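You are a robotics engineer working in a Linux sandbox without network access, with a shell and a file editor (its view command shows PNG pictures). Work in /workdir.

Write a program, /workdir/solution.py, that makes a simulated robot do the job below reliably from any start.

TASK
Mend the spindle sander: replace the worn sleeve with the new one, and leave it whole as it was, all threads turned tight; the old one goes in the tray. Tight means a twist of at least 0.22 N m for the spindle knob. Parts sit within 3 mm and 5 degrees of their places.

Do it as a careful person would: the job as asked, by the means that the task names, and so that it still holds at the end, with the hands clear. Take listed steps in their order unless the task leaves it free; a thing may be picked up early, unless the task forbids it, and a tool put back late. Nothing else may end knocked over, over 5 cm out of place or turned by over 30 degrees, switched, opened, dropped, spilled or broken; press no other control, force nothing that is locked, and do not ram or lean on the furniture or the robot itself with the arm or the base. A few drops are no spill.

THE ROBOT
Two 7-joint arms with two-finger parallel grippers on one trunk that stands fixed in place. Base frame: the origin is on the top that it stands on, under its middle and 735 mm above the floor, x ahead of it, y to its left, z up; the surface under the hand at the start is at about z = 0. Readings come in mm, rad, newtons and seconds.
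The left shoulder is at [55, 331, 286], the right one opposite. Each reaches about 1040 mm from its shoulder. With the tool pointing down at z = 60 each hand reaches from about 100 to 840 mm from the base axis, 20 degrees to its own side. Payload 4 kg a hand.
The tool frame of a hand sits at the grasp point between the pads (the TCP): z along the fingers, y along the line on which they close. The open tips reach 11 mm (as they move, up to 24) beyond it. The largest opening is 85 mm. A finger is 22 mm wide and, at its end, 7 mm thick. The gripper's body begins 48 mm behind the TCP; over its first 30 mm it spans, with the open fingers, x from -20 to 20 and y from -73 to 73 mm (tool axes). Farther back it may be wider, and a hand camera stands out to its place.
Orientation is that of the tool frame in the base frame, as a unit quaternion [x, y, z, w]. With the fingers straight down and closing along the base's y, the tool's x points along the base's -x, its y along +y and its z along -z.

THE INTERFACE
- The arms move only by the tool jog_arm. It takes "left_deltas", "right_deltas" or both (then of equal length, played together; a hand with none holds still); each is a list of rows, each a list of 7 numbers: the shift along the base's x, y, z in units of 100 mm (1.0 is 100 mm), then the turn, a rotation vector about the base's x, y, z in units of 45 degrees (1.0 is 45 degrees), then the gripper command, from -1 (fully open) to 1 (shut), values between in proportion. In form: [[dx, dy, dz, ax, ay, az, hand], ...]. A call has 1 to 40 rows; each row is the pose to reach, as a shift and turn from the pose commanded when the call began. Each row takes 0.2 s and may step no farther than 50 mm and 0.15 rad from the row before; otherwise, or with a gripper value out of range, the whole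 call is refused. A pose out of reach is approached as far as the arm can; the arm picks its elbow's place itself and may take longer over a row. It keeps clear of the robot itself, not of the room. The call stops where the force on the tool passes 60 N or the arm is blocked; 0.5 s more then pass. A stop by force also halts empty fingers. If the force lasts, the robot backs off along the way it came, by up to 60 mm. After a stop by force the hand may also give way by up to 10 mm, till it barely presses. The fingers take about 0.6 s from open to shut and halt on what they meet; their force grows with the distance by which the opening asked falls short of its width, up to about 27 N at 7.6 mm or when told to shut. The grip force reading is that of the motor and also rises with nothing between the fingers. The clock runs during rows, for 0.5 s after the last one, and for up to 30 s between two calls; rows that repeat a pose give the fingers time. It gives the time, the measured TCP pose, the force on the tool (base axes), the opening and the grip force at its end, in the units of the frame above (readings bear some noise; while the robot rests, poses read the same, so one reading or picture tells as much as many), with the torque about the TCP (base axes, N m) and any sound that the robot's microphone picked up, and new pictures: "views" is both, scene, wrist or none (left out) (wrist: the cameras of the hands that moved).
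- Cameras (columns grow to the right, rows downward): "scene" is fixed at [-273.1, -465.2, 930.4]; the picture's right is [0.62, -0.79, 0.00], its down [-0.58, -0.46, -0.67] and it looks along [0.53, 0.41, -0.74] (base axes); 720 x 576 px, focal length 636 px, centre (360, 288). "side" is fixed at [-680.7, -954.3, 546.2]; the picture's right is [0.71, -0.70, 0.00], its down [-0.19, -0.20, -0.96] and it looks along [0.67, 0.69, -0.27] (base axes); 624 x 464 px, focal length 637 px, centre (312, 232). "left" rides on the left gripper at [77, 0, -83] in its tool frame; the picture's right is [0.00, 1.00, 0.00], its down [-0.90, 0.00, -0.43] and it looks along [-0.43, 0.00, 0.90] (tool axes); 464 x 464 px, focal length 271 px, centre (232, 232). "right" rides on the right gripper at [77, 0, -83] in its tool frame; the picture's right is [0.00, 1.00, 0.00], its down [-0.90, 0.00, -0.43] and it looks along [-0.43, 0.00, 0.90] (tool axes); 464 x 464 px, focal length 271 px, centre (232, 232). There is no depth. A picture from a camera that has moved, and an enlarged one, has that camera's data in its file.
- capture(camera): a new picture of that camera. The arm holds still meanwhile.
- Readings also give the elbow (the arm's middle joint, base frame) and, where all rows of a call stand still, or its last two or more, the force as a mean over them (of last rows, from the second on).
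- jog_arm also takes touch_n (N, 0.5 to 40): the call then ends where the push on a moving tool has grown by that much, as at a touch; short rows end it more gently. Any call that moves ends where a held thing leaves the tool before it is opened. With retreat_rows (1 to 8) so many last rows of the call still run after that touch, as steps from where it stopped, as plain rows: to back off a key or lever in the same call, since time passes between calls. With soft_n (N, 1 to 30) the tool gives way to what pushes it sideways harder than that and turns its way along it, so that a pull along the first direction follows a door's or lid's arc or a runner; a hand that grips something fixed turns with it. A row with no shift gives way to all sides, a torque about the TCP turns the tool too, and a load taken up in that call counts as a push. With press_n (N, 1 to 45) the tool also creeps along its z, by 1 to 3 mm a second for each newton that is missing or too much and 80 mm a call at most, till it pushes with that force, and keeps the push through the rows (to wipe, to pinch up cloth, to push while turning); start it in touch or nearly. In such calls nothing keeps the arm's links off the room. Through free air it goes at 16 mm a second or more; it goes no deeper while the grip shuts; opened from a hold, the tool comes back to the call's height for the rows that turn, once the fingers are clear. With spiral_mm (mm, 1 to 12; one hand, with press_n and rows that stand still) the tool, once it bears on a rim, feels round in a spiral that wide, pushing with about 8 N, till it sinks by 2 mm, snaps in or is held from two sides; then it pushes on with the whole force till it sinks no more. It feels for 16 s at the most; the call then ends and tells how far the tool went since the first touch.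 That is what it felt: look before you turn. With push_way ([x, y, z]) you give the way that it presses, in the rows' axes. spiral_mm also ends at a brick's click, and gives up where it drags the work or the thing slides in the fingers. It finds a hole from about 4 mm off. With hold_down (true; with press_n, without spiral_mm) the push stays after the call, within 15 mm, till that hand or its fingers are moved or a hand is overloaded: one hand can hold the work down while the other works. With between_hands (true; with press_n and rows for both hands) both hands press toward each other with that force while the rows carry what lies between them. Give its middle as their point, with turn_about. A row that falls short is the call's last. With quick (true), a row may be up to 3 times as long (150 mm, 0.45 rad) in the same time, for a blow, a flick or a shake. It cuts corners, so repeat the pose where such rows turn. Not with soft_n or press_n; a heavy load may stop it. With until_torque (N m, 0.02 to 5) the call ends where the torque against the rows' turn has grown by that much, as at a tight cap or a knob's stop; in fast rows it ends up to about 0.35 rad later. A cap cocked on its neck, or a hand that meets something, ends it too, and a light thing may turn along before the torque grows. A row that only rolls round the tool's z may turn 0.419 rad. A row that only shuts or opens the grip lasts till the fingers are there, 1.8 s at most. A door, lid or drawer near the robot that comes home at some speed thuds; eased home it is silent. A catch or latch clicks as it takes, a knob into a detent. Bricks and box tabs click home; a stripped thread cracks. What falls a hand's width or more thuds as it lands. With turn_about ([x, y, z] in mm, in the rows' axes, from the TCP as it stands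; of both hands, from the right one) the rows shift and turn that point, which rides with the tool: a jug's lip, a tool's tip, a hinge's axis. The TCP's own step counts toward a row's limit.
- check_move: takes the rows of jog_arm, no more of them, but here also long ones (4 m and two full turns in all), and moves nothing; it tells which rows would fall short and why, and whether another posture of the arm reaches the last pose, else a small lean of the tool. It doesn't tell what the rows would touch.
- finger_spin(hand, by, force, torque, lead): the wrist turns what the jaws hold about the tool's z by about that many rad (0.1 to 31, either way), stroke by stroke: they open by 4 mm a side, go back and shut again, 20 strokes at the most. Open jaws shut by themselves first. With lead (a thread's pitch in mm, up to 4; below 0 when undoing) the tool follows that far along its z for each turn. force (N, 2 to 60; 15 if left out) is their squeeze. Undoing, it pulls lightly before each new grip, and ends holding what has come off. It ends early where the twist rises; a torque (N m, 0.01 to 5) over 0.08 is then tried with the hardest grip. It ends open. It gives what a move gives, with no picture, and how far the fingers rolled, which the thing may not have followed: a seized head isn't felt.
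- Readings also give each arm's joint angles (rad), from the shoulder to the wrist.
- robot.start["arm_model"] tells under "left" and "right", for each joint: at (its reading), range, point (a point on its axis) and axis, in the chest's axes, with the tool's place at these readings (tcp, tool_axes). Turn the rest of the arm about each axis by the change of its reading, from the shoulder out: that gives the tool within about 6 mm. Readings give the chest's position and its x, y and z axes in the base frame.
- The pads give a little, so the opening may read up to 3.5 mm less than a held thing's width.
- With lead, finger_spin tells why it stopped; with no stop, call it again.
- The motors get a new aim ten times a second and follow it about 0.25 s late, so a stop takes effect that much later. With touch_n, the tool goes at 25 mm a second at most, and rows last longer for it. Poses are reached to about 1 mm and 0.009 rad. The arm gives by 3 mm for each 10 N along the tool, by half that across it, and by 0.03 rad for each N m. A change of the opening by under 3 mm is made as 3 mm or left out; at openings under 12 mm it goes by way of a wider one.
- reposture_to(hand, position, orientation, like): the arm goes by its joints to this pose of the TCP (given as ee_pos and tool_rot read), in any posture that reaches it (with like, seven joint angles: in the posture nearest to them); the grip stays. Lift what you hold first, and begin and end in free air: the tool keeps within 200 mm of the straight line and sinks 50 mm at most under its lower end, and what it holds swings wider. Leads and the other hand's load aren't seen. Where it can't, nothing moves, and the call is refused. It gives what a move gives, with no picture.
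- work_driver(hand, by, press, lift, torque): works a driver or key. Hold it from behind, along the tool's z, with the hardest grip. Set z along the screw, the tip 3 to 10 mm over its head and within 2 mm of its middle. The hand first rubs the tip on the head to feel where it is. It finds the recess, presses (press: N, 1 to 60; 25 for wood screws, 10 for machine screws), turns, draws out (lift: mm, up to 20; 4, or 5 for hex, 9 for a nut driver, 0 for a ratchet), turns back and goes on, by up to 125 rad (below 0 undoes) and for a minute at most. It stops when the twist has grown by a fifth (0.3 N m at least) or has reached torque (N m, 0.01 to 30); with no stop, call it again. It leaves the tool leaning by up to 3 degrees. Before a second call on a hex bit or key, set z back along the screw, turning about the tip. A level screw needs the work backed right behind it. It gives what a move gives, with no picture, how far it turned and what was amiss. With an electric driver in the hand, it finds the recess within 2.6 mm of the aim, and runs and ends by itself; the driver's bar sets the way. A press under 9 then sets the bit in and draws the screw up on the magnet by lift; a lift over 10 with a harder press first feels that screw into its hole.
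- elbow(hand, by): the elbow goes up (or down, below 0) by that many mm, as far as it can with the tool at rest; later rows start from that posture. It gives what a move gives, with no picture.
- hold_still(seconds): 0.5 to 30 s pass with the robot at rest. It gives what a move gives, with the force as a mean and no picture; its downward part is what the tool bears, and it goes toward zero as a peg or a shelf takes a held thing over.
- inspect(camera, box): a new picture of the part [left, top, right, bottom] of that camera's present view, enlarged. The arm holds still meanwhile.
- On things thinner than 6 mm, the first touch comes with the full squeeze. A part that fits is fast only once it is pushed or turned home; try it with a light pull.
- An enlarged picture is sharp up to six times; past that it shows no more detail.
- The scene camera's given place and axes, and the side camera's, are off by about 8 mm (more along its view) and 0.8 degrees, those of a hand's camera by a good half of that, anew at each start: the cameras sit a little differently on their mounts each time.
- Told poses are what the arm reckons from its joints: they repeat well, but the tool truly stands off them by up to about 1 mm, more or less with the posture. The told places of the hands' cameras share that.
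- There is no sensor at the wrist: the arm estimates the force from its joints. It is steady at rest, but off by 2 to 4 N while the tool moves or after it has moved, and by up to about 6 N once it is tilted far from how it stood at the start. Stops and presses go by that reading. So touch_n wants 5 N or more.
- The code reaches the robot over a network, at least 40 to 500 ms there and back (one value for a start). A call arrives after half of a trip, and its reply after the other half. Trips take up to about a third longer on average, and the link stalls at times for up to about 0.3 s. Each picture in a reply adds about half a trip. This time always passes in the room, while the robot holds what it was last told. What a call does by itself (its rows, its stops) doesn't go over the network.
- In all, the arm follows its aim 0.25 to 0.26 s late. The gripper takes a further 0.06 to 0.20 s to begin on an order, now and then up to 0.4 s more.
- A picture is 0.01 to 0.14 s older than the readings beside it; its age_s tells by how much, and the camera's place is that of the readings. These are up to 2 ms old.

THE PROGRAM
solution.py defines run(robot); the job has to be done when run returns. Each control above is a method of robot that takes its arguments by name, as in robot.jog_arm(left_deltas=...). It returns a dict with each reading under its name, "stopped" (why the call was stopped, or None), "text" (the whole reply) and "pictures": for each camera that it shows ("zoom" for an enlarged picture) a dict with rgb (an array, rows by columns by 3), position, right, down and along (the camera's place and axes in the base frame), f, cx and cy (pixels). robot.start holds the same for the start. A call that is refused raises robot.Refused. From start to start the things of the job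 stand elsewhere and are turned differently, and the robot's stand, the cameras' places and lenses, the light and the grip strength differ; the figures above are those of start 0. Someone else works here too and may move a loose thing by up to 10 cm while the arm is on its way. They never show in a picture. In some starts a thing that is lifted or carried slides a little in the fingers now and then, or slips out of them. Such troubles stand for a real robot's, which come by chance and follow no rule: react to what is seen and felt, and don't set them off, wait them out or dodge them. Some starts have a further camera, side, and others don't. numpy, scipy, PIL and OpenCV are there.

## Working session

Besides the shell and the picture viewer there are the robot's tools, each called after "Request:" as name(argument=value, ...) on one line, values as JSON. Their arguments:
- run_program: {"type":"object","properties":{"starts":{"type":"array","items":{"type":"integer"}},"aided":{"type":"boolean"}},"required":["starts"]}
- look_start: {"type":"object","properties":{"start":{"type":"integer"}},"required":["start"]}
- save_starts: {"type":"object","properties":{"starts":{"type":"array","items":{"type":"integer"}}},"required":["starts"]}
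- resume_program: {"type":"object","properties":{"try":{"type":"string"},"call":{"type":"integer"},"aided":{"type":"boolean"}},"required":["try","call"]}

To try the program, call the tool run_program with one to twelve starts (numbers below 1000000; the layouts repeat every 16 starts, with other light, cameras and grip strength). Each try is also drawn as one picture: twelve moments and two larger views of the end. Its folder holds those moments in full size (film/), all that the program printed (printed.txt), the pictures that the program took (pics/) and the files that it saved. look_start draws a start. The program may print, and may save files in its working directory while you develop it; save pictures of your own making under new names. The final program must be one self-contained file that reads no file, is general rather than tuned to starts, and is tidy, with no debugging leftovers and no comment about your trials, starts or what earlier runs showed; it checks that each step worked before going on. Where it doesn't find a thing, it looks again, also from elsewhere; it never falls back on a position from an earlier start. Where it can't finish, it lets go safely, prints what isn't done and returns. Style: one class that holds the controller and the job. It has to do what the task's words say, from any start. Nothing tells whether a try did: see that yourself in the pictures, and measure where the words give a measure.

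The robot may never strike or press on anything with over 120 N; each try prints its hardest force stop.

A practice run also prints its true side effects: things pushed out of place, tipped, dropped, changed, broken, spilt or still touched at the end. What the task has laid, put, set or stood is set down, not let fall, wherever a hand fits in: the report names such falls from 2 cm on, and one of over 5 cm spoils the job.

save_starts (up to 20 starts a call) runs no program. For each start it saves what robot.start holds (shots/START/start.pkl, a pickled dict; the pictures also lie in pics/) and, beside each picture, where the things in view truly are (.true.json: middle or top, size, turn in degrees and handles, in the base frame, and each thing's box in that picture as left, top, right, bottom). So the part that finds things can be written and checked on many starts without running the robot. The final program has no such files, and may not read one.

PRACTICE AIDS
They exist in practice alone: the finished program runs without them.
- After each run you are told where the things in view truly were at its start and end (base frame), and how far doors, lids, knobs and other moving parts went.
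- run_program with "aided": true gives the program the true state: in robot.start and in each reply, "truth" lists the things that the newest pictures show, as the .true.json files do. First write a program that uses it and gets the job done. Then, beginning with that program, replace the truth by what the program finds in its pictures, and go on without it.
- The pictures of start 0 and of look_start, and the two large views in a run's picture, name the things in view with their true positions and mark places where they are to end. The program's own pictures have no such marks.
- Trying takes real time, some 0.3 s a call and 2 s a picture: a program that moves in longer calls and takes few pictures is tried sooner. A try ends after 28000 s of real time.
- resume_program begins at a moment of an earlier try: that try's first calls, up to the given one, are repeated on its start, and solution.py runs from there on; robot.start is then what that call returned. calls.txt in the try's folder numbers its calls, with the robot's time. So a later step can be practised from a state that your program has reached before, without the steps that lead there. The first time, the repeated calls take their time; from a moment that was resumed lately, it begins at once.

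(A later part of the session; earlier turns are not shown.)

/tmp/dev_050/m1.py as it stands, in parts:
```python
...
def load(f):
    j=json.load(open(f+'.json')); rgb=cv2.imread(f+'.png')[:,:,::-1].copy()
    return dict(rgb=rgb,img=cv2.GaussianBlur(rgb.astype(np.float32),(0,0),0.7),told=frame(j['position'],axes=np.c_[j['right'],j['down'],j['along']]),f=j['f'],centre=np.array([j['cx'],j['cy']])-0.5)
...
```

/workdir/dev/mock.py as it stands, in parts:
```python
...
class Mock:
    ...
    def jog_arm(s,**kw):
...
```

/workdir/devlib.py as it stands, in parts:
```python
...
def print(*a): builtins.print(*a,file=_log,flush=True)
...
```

```bash
cd /workdir; ls runs/051_start3014 runs/051_start3014/pics | head -80; for d in runs/050_* runs/051_*; do echo "$d printed=$(wc -c < $d/printed.txt) spins=$(grep -c finger_spin $d/calls.txt) captures=$(grep -c capture $d/calls.txt) calls=$(wc -l < $d/calls.txt)"; done; cat dev/spy.py; cat dev/evd.sh
```

```text
runs/051_start3014:
calls.txt
film
film.png
pics
printed.txt
solution.py

runs/051_start3014/pics:
000_left.json
000_left.png
000_right.json
000_right.png
000_scene.json
000_scene.png
000_side.json
000_side.png
006_right.json
006_right.png
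020_right.json
020_right.png
022_right.json
022_right.png
025_right.json
025_right.png
027_right.json
027_right.png
031_right.json
031_right.png
035_right.json
035_right.png
039_right.json
039_right.png
043_right.json
043_right.png
045_right.json
045_right.png
047_right.json
047_right.png
051_right.json
051_right.png
057_right.json
057_right.png
061_right.json
061_right.png
064_right.json
064_right.png
132_right.json
132_right.png
134_right.json
134_right.png
138_right.json
138_right.png
143_right.json
143_right.png
148_right.json
148_right.png
151_right.json
151_right.png
153_right.json
153_right.png
155_right.json
155_right.png
159_right.json
159_right.png
164_right.json
164_right.png
168_right.json
168_right.png
172_right.json
172_right.png
174_right.json
174_right.png
176_right.json
176_right.png
179_right.json
179_right.png
185_right.json
185_right.png
190_right.json
runs/050_start3009 printed=0 spins=2 captures=67 calls=316
runs/050_start3010 printed=0 spins=2 captures=75 calls=338
runs/050_start3011 printed=0 spins=2 captures=67 calls=315
runs/050_start3012 printed=0 spins=2 captures=67 calls=315
runs/051_start3013 printed=0 spins=2 captures=67 calls=310
runs/051_start3014 printed=0 spins=2 captures=70 calls=333
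runs/051_start3015 printed=0 spins=2 captures=67 calls=309
runs/051_start3016 printed=0 spins=4 captures=67 calls=316
runs/051_start3017 printed=0 spins=2 captures=67 calls=311
runs/051_start3018 printed=0 spins=2 captures=67 calls=310
runs/051_start3019 printed=0 spins=2 captures=67 calls=323
runs/051_start3020 printed=0 spins=2 captures=67 calls=318
runs/051_start3021 printed=0 spins=2 captures=67 calls=314
runs/051_start3022 printed=0 spins=2 captures=67 calls=315
runs/051_start3023 printed=0 spins=2 captures=67 calls=330
runs/051_start3024 printed=0 spins=2 captures=73 calls=324


import pickle, traceback, sys, time
np.set_printoptions(precision=1, suppress=True, linewidth=200)
_log = open('log.txt', 'w')
def log(*a): print(*a, file=_log, flush=True)
NAMES = {'spindle guard': 'guard', 'spindle knob': 'knob', 'brass collar': 'collar', 'drum washer': 'washer', 'worn sleeve': 'worn sleeve',
         'new sleeve': 'new sleeve', 'tray': 'tray', 'leaflet': 'leaflet'}
class Spy:
    """Logs the robot's calls."""
    def __init__(s, robot):
        s.r = robot; s.start = robot.start; s.Refused = robot.Refused; s.truth = {}; s.n = 0; s.last = None; s.prev = s.start; s.cpu = time.process_time()
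    def __getattr__(s, k):
        f = getattr(s.r, k)
        def g(**kw):
            t1 = time.process_time()
            try: r = f(**kw)
            except s.Refused as e: log('REFUSED', k, e); raise
            s.n += 1; note = ''
            if k == 'reposture_to':
                h = kw['hand']; dq = np.abs(np.subtract(r[h + '_joint angles'], s.prev[h + '_joint angles'])).max(); dt = r['time'] - s.prev['time']
                note = f"dq={dq:.2f} dt={dt:.1f} cpu={t1 - s.cpu:.1f} off={np.abs(np.subtract(r[h + '_joint angles'], kw['like'])).max():.2f}"
            if 'right_ee_pos' in r: s.prev = r; s.cpu = time.process_time()
            if k == 'capture':
                s.truth = {NAMES[t['name']]: t for t in r.get('truth') or [] if t['name'] in NAMES}; s.last = r['pictures'].get('right')
            if 'right_ee_pos' in r:
                h = 'left' if 'left_deltas' in kw or kw.get('hand') == 'left' else 'right'
                R = Rotation.from_quat(r[h + '_tool_rot']).as_matrix()
                extra = [l.replace("the force on the tool changed by as much as was asked; the commanded pose now lies on the row's line, as far along as the tool got", "TOUCH")[:150]
                         for l in r['text'].split('\n') if not l.startswith(('left_', 'right_', 'time', 'chest', 'hardest', 'stops so', 'head pan')) and 'joints allow' not in l and k != 'elbow']
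                log(f"  {s.n} {k[:3]}{len(kw.get(h+'_deltas', []))}{'L'*(h=='left')} t={r['time']:.0f} p={np.array(r[h+'_ee_pos'])} y={heading(R@DOWN):.0f} l={np.degrees(np.arccos(-R[2,2]*.9999999)):.0f} F={np.round(r[h+'_wrist_force']).astype(int)} w={r[h+'_width']} el={np.round(r[h+'_elbow']).astype(int)} q7={r[h+'_joint angles'][6]:.1f}", note, *extra)
            return r
        return g
def middle(n, p): return mapped(p, (32 - PINS if n == 'guard' else 0, 0, THINGS[n]['height'] / 2))
class Logged(SanderMender):
    records = None
    def err(s, n, p):
        t = s.robot.truth.get(n)
        return '' if not t or p is None else f"err={middle(n, p) - t['centre']} tilt {tilt(p):.0f}/{t['tilt']}"
    def look(s):
        v = super().look(); c = s.robot.last; f = sys._getframe(1)
        s.records.append(dict(tag=f.f_code.co_name + ' ' + str(f.f_locals.get('name', '')), n=s.robot.n, tool=s.tool(), width=s.reading['right_width'], rgb=cv2.imencode('.png', c['rgb'])[1], f=c['f'], cx=c['cx'], cy=c['cy'],
                              held=s.held, in_hand=s.in_hand, span=s.span, place=dict(s.place), fitted=set(s.fitted), truth=s.robot.truth, mount=s.mount, q=s.reading['right_joint angles'],
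                              left=(s.reading['left_joint angles'], s.reading['left_ee_pos'], s.reading['left_tool_rot'])))
        return v
    def best_fit(s, *a, **k):
        r = super().best_fit(*a, **k); s.score = r[0]; return r
    def find(s, name, *a, **k):
        sc, p = super().find(name, *a, **k); log(f' find {name} #{len(s.records)-1} {sc:.2f}', None if p is None else middle(name, p), None if p is None else round(tilt(p)), s.err(name, p)); return sc, p
    def examine(s, name, p, g):
        r = super().examine(name, p, g); log(' EXAMINE', name, r, f'{s.score:.2f}', *([middle(name, s.place[name]), round(tilt(s.place[name])), name in s.fitted, s.err(name, s.place[name])] if r else [])); return r
    def confirm(s, name, *a):
        r = super().confirm(name, *a); log(f' {"confirm" if r < 4 else "MOVED"} {name} #{len(s.records)-1} {s.score:.2f} off={r:.1f}', s.err(name, s.place.get(name))); return r
    def gauge(s):
        b = s.in_hand; super().gauge(); n = s.held
        log(f' {"gauge" if b is s.in_hand else "SLID"} {n} #{len(s.records)-1} {s.score:.2f}', *([] if b is s.in_hand else [middle(n, s.in_hand) - middle(n, b), np.degrees(turn_between(b, s.in_hand))]), s.err(n, s.tool() @ s.in_hand))
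    def place_sander(s, p):
        super().place_sander(p); log(' sander', p[:2, 3], f'{heading(p):.1f}', s.mount[:3, 3])
    def feel_axis(s):
        super().feel_axis(); log(' axis', s.place['sander'][:2, 3])
    def lower_onto(s, *a, **k):
        r = super().lower_onto(*a, **k); log(f' {"short" if abs(r) < 2.5 else "SHORT"} {s.held} {r:.1f}'); return r
    def travel(s, goals, *a, **k):
        r = super().travel(goals, *a, **k)
        if r is None: log(' NOGOAL of', len(goals))
        return r
    def route(s, *a):
        t = time.process_time(); r = super().route(*a); t = time.process_time() - t
        if r is None or len(r) > 4 or t > 2: log(' ROUTE', r and len(r), f'{t:.1f}s')
        return r
def traced(name):
    f = getattr(Logged, name)
    def g(s, *a, **k):
        log(name.upper(), *[x for x in a if isinstance(x, str)])
        try: return f(s, *a, **k)
        except (InterruptedError, RuntimeError) as e: log('INTERRUPTED in', name, e); raise
    setattr(Logged, name, g)
for _n in ('take', 'set_aside', 'put_in_tray', 'fit', 'screw_on', 'unscrew', 'run_down', 'back_off', 'survey', 'stand_up', 'give_up', 'push_out'): traced(_n)
def run(robot):
    m = Logged(Spy(robot)); m.records = []
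    try: m.run(); log('END')
    except Exception as e: log(traceback.format_exc()); log('CRASH', repr(e))
    pickle.dump(dict(records=m.records, start={k: v for k, v in robot.start.items() if k != 'truth'}), open('records.pkl', 'wb'))
# drop-run summary: evd.sh RUN [lines]
for f in /workdir/runs/$1*/log.txt; do echo "== $(basename $(dirname $f))"; grep -E "^ ?(DROP|RESULT|EXAMINE|INTERRUPTED|STAND_UP|PUSH_OUT|REFUSED|CRASH|MOVED|SHORT|SLID)" $f | grep -v "on purpose" | sed -E 's/ +/ /g; s/\[ /[/g; s/ \]/]/g; s/INTERRUPTED in [a-z_]+ /!/; s/RESULT [a-z ]+ ok/OK/; s/^ EXAMINE [a-z ]+ (True|False)/ EX \1/; s/True //; s/ False err/ e/; s/STAND_UP.*/UP/; s/PUSH_OUT/PUSH/; s/(SLID|SHORT|MOVED) [a-z ]+ /\1 /; s/(SLID #[0-9]+) [0-9.]+ /\1 /; s/\.[0-9]?([] ])/\1/g' | cut -c1-70 | uniq -c | sed -E 's/^ +1 //; s/^ +//' | head -${2:-70} | tr '\n' '|'; echo; done
```

```bash
cd /workdir; grep -n -B12 -A3 finger_spin runs/051_start3016/calls.txt | cut -d: -f2- | tr '\n' ';'; echo; grep -B12 -A3 finger_spin runs/051_start3013/calls.txt | tr '\n' ';'; echo; cat > /tmp/sheet.py <<'E'
import sys,glob,cv2,numpy as np,os
d=sys.argv[1]; a,b=int(sys.argv[2]),int(sys.argv[3])
fs=[f for f in sorted(glob.glob(d+'/pics/*_right.png')) if a<=int(os.path.basename(f)[:3])<=b]
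ims=[]
for f in fs:
    im=cv2.resize(cv2.imread(f),(180,180),interpolation=cv2.INTER_AREA); cv2.putText(im,os.path.basename(f)[:3],(2,14),0,0.5,(0,0,255),2); ims.append(im)
while len(ims)%9: ims.append(ims[0]*0)
cv2.imwrite(sys.argv[4],np.vstack([np.hstack(ims[i:i+9]) for i in range(0,len(ims),9)]))
E
python3 /tmp/sheet.py runs/050_start3010 45 400 /tmp/s3010.png; python3 /tmp/sheet.py runs/051_start3014 45 400 /tmp/s3014.png; python3 /tmp/sheet.py runs/051_start3024 45 400 /tmp/s3024.png
```

```text
280-280 559.4 s jog_arm;281-281 568.0 s jog_arm;282-282 571.8 s jog_arm;283-283 573.0 s jog_arm;284-284 573.7 s jog_arm;285-285 580.0 s jog_arm;286-286 581.8 s jog_arm;287-287 583.7 s jog_arm;288-288 585.1 s jog_arm;289-289 585.9 s jog_arm;290-290 589.5 s jog_arm;291-291 590.8 s jog_arm;292 597.7 s finger_spin;293 604.9 s finger_spin;294 625.1 s finger_spin;295 639.1 s finger_spin;296-296 640.5 s jog_arm;297-297 647.9 s reposture_to;298-298 654.8 s reposture_to;
276 549.1 s jog_arm;277 557.7 s jog_arm;278 560.7 s jog_arm;279 562.0 s jog_arm;280 562.8 s jog_arm;281 569.0 s jog_arm;282 570.4 s jog_arm;283 578.1 s jog_arm;284 579.3 s jog_arm;285 580.1 s jog_arm;286 581.9 s jog_arm;287 583.6 s jog_arm;288 595.1 s finger_spin;289 607.2 s finger_spin;290 608.6 s jog_arm;291 613.4 s reposture_to;292 617.7 s reposture_to;
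```

View /tmp/s3010.png

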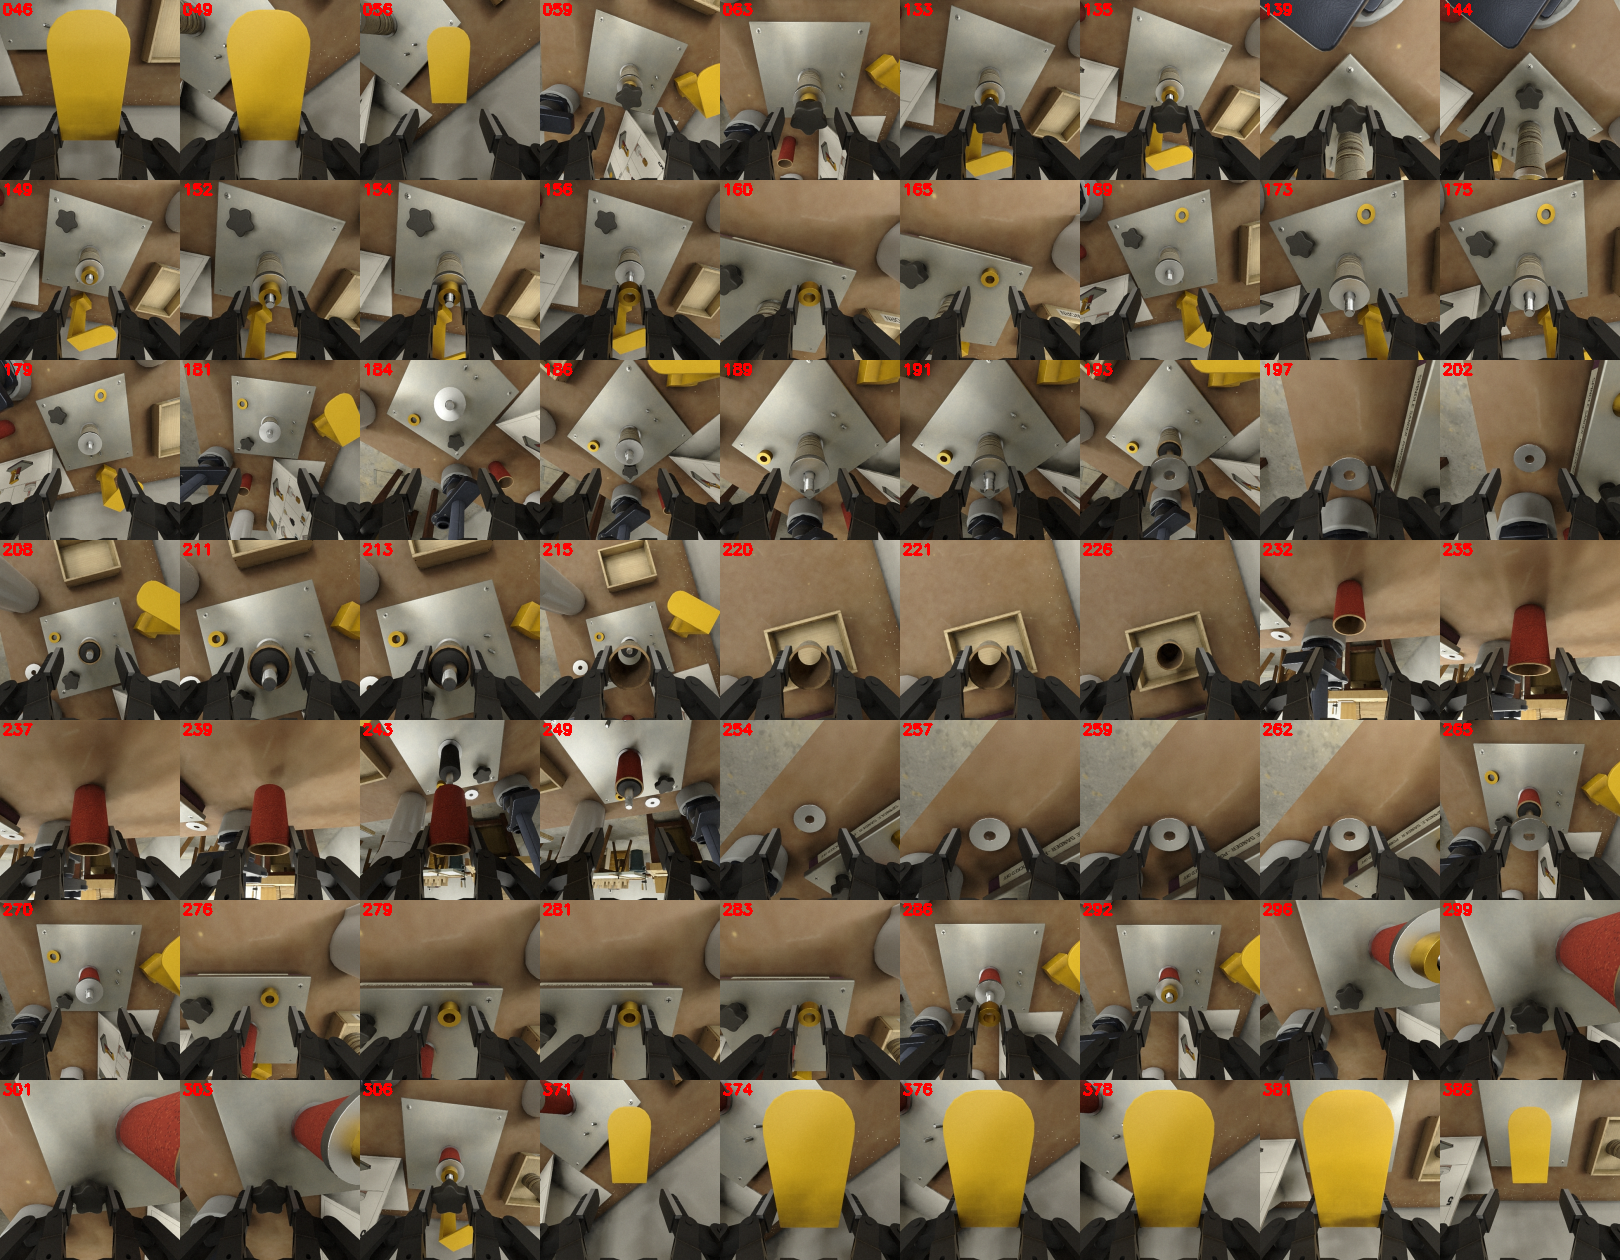

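View /tmp/s3014.png

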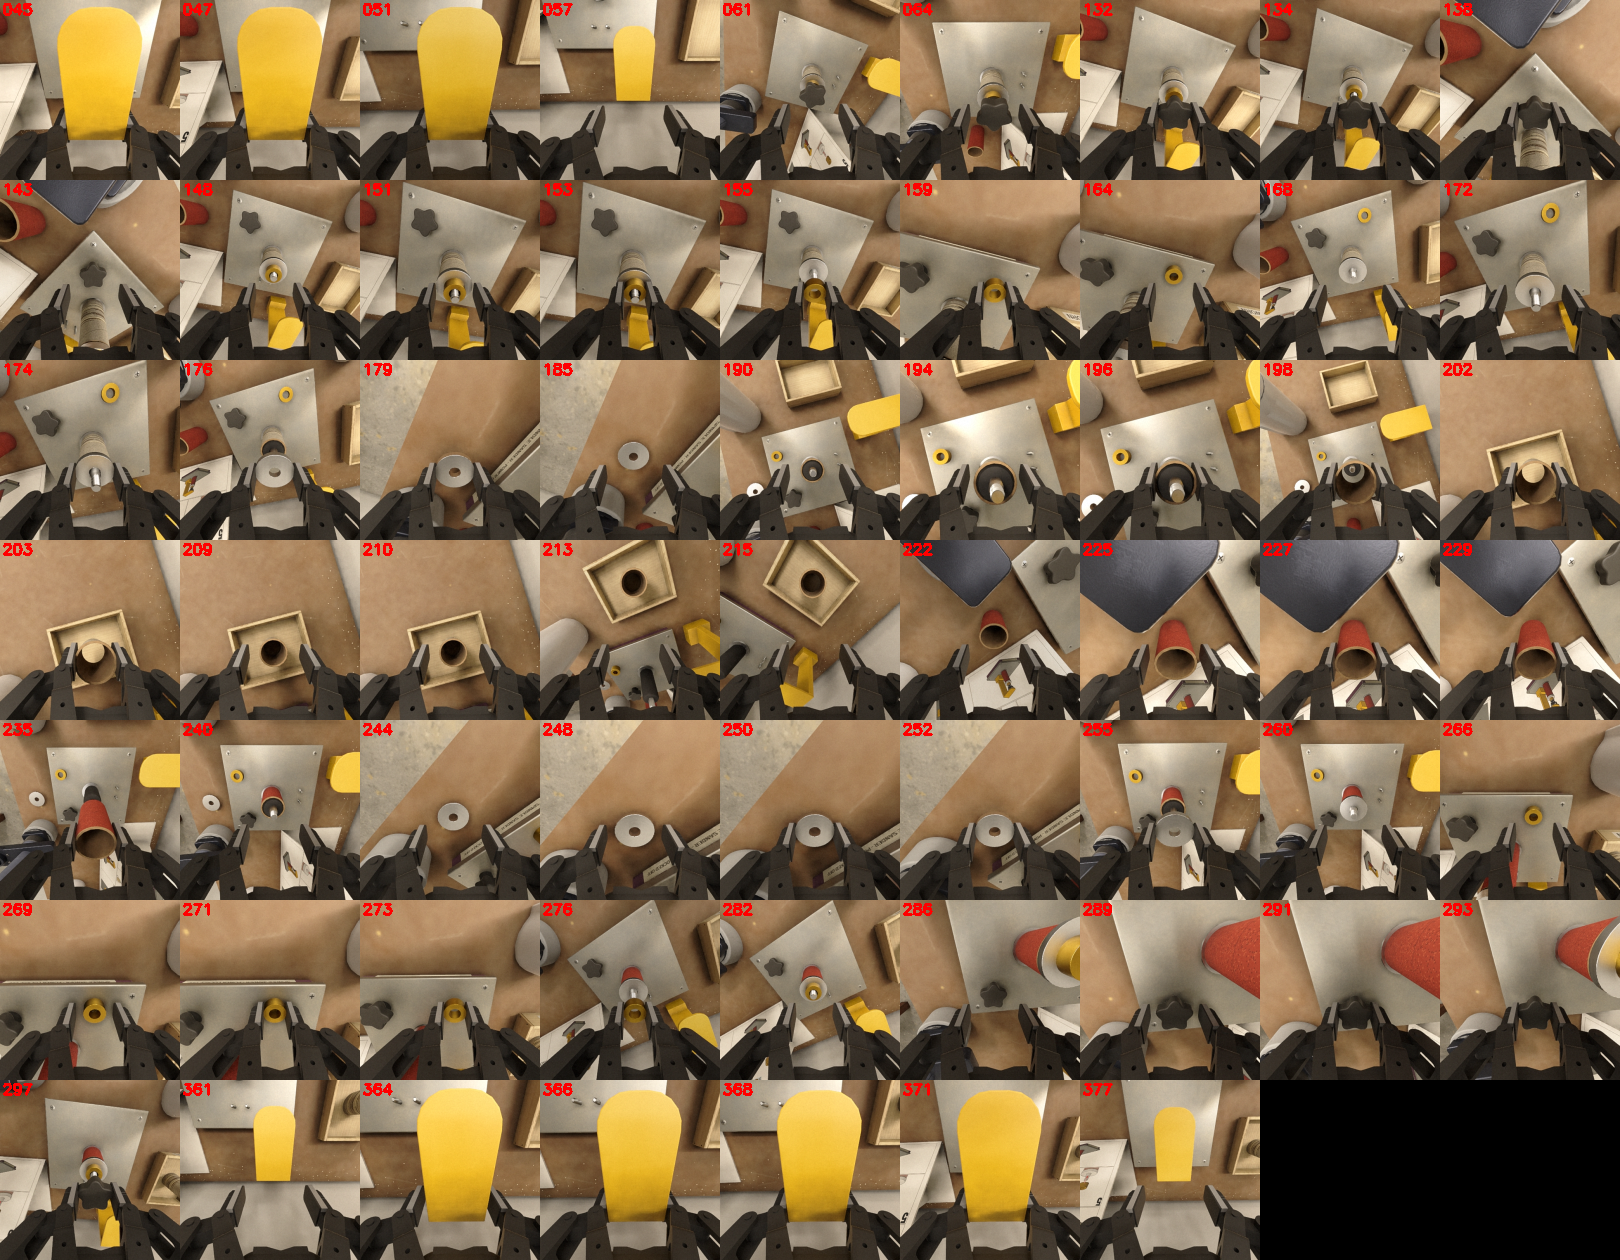

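View /tmp/s3024.png

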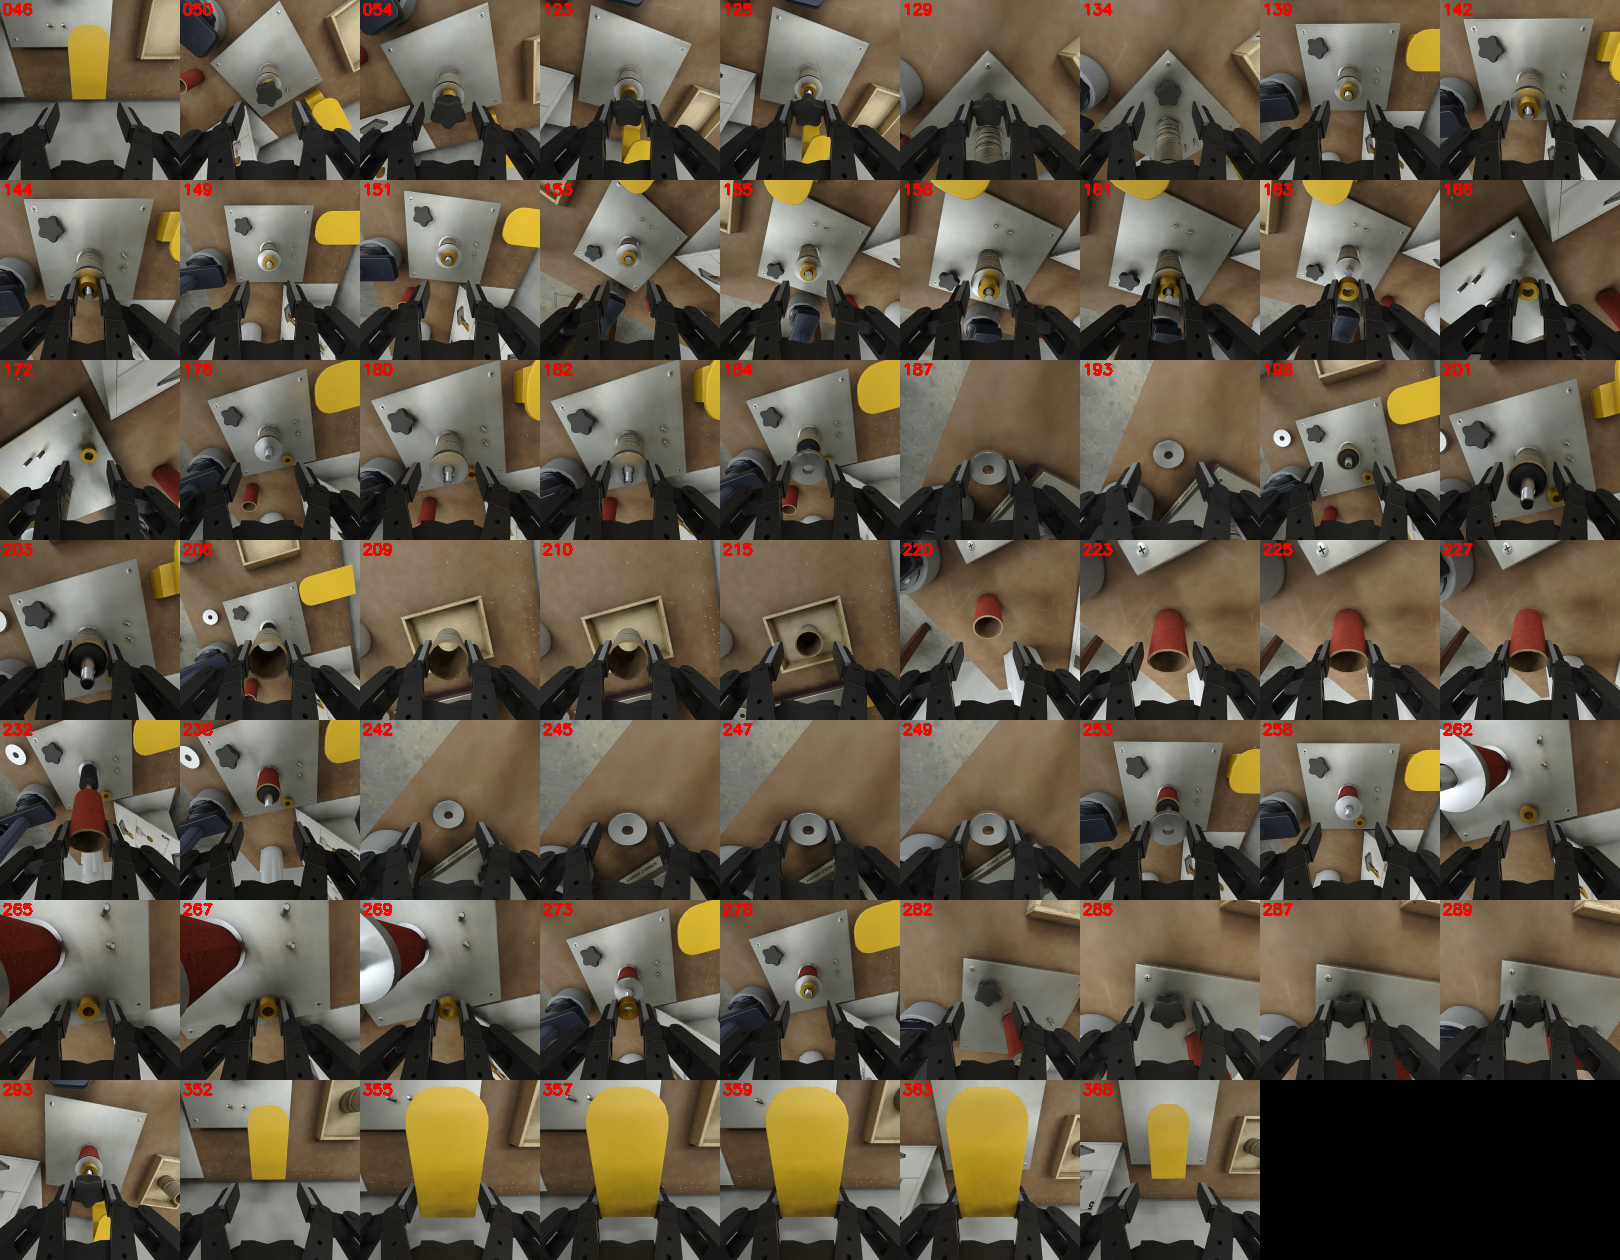

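```bash
cd /workdir; cat > solution.py <<'E'
import numpy as np
from scipy.spatial.transform import Rotation
def run(robot):
    print(robot.start['text'][:700])
    def yaw(r):
        R=Rotation.from_quat(r['right_tool_rot']).as_matrix(); return round(float(np.degrees(np.arctan2(R[1,0],R[0,0]))),1)
    r=robot.jog_arm(right_deltas=[[0,0,0,0,0,0,1]]*6); t0=r['right_ft_torque'][2]
    print('grip',r['right_width'],r['right_ee_pos'],yaw(r),r['right_ft_torque'])
    out=[]
    for i in range(26):
        r=robot.jog_arm(right_deltas=[[0,0,0,0,0,1.2/45,1]]*3)
        out.append((yaw(r),round(r['right_ft_torque'][2]-t0,2)))
    print(out)
E
```

```text
(no output)
```

Request:
resume_program(try="051_start3016", call=295)

```text
start 3016: the program ran to its end; ended at 672 s after 27 calls; force stops 0; side effects: spindle knob is still touched; picture: runs/052_start3016/film.png
truly, at the start (base frame, mm): new sleeve middle [77.0, -128.0, 37.0], turned -54.0 degrees; drum washer middle [186.0, 32.0, 116.0], turned -97.0 degrees; brass collar middle [186.0, 32.0, 127.0], turned -97.0 degrees; spindle guard middle [218.0, 29.0, 101.0], turned -97.0 degrees; spindle knob middle [186.0, 32.0, 147.0], turned -97.0 degrees; worn sleeve middle [186.0, 32.0, 73.0], turned -97.0 degrees; worn tray top [268.0, 259.0, 6.0], turned -97.0 degrees; tray middle [268.0, 259.0, 18.0], turned -97.0 degrees; leaflet middle [280.0, -323.0, 133.0], turned -96.0 degrees
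truly, at the end (base frame, mm): new sleeve middle [186.0, 32.0, 73.0], turned -46.0 degrees; drum washer middle [187.0, 32.0, 116.0], turned -97.0 degrees; brass collar middle [186.0, 32.0, 127.0], turned -52.0 degrees; spindle guard middle [327.0, 77.0, 69.0], turned -97.0 degrees; spindle knob middle [186.0, 32.0, 147.0], turned -107.0 degrees; worn sleeve middle [268.0, 260.0, 43.0], turned -96.0 degrees; worn tray top [268.0, 259.0, 6.0], turned -97.0 degrees; tray middle [268.0, 259.0, 18.0], turned -97.0 degrees; leaflet middle [280.0, -323.0, 133.0], turned -96.0 degrees
time: 639.1
left_ee_pos: [237.9, 604.3, 450.1]
left_tool_rot: [-0.692, 0.722, -0.001, 0.0]
left_wrist_force: [-0.2, 1.6, 0.9]
left_mean force: [-0.2, 1.61, 0.98]
left_ft_torque: [-0.25, -0.18, 0.03]
left_width: 85.1
left_finger_force: 0.1
left_joint angles: [-0.953, 0.04, 0.052, 1.36, -0.005, 1.742, 2.618]
left_elbow: [65.9, 347.2, 706.0]
right_ee_pos: [186.0, 32.3, 164.6]
right_tool_rot: [0.851, -0.525, 0.001, 0.002]
right_wrist_force: [1.1, 1.1, 1.2]
right_mean force: [0.99, 1.12, 1.14]
right_ft_torque: [-0.25, 0.02, 0.25]
right_width: 58.3
right_finger_force: 0.0
right_joint angles: [1.557, 0.37, 0.428, 1.939, -0.194, 0.876, -2.136]
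right_elbow: [68.1, -175.0, 677.1]
chest position: [-0.1
grip 39.5 [186.0, 32.3, 164.6] -63.5 [-0.07, -0.35, 0.3]
[(-62.9, -0.18), (-61.8, -0.42), (-60.5, -0.53), (-58.9, 0.05), (-58.0, -0.45), (-56.7, -0.37), (-55.5, -0.12), (-54.4, -0.18), (-53.2, -0.41), (-51.8, -0.41), (-50.6, -0.41), (-49.4, -0.36), (-48.2, -0.17), (-47.0, -0.31), (-45.6, -0.16), (-44.4, -0.21), (-43.3, -0.13), (-41.7, -0.17), (-40.9, -0.14), (-39.7, -0.39), (-38.8, -0.39), (-37.7, -0.52), (-36.7, -0.53), (-35.7, -0.63), (-34.4, -0.6), (-33.0, -0.49)]
```

Request:
resume_program(try="051_start3013", call=289)

```text
start 3013: the program ran to its end; ended at 640 s after 27 calls; force stops 0; side effects: spindle knob is still touched; picture: runs/053_start3013/film.png
truly, at the start (base frame, mm): new sleeve middle [125.0, -157.0, 37.0], turned 104.0 degrees; drum washer middle [186.0, 32.0, 116.0], turned -97.0 degrees; brass collar middle [186.0, 32.0, 127.0], turned -97.0 degrees; spindle guard middle [218.0, 29.0, 101.0], turned -97.0 degrees; spindle knob middle [186.0, 32.0, 147.0], turned -97.0 degrees; worn sleeve middle [186.0, 32.0, 73.0], turned -97.0 degrees; worn tray top [268.0, 259.0, 6.0], turned -97.0 degrees; tray middle [268.0, 259.0, 18.0], turned -97.0 degrees; leaflet middle [290.0, -313.0, 133.0], turned -96.0 degrees
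truly, at the end (base frame, mm): new sleeve middle [185.0, 32.0, 73.0], turned 98.0 degrees; drum washer middle [186.0, 32.0, 116.0], turned -36.0 degrees; brass collar middle [186.0, 33.0, 127.0], turned -51.0 degrees; spindle guard middle [325.0, 77.0, 69.0], turned -96.0 degrees; spindle knob middle [186.0, 32.0, 147.0], turned 69.0 degrees; worn sleeve middle [268.0, 260.0, 43.0], turned -127.0 degrees; worn tray top [268.0, 259.0, 6.0], turned -97.0 degrees; tray middle [268.0, 259.0, 18.0], turned -97.0 degrees; leaflet middle [290.0, -313.0, 133.0], turned -96.0 degrees
time: 607.2
left_ee_pos: [238.5, 604.8, 450.1]
left_tool_rot: [-0.68, 0.733, 0.002, -0.001]
left_wrist_force: [2.9, 0.7, 0.2]
left_mean force: [2.9, 0.68, 0.39]
left_ft_torque: [-0.2, 0.41, 0.11]
left_width: 85.3
left_finger_force: 0.1
left_joint angles: [-0.925, 0.04, 0.075, 1.361, 0.002, 1.74, 2.644]
left_elbow: [65.8, 346.9, 706.1]
right_ee_pos: [186.6, 32.9, 164.0]
right_tool_rot: [0.943, 0.333, -0.002, 0.001]
right_wrist_force: [-0.2, 1.0, 0.3]
right_mean force: [0.1, 1.51, 0.55]
right_ft_torque: [-0.04, 0.02, -0.02]
right_width: 57.2
right_finger_force: 0.2
right_joint angles: [1.541, 0.37, 0.408, 1.939, -0.19, 0.873, -0.354]
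right_elbow: [71.1, -176.0, 677.1]
chest position: [-0.1, 0.
grip 38.0 [186.6, 32.8, 164.0] 38.8 [-0.28, -0.61, -0.38]
[(39.6, 0.12), (40.9, -0.39), (41.9, -0.39), (43.1, -0.3), (44.7, -0.14), (45.8, -0.26), (46.9, -0.24), (48.2, -0.26), (49.4, 0.37), (50.8, 0.07), (52.0, -0.09), (53.3, 0.18), (54.5, 0.49), (55.5, 0.22), (57.0, 0.36), (58.0, 0.41), (59.3, 0.69), (60.5, 0.56), (61.8, 0.15), (62.9, 0.17), (64.1, 0.19), (65.1, 0.19), (66.6, 0.28), (67.6, 0.19), (69.1, 0.32), (69.9, 0.29)]
```

```bash
cd /workdir; cp /tmp/final_050.py solution.py; ls runs | tail -4
```

```text
051_start3023
051_start3024
052_start3016
053_start3013
```

```bash
cd /workdir; cmp solution.py /tmp/final_050.py && cmp solution.py runs/051_start3024/solution.py && echo "solution.py is the version that ran 3009-3024"; python3 - <<'E'
import json,glob
t=json.load(open(glob.glob('shots/0/pics/000_scene.true.json')[0]))
print([x for x in t['things'] if 'knob' in x['name']])
E
```

```text
solution.py is the version that ran 3009-3024
[{'name': 'spindle knob', 'centre': [186.0, 32.0, 147.0], 'size': [40.0, 38.0, 26.0], 'yaw': -97.0, 'tilt': 0, 'foot_top_z': [134.0, 160.0], 'box': [284, 305, 302, 315]}]
```

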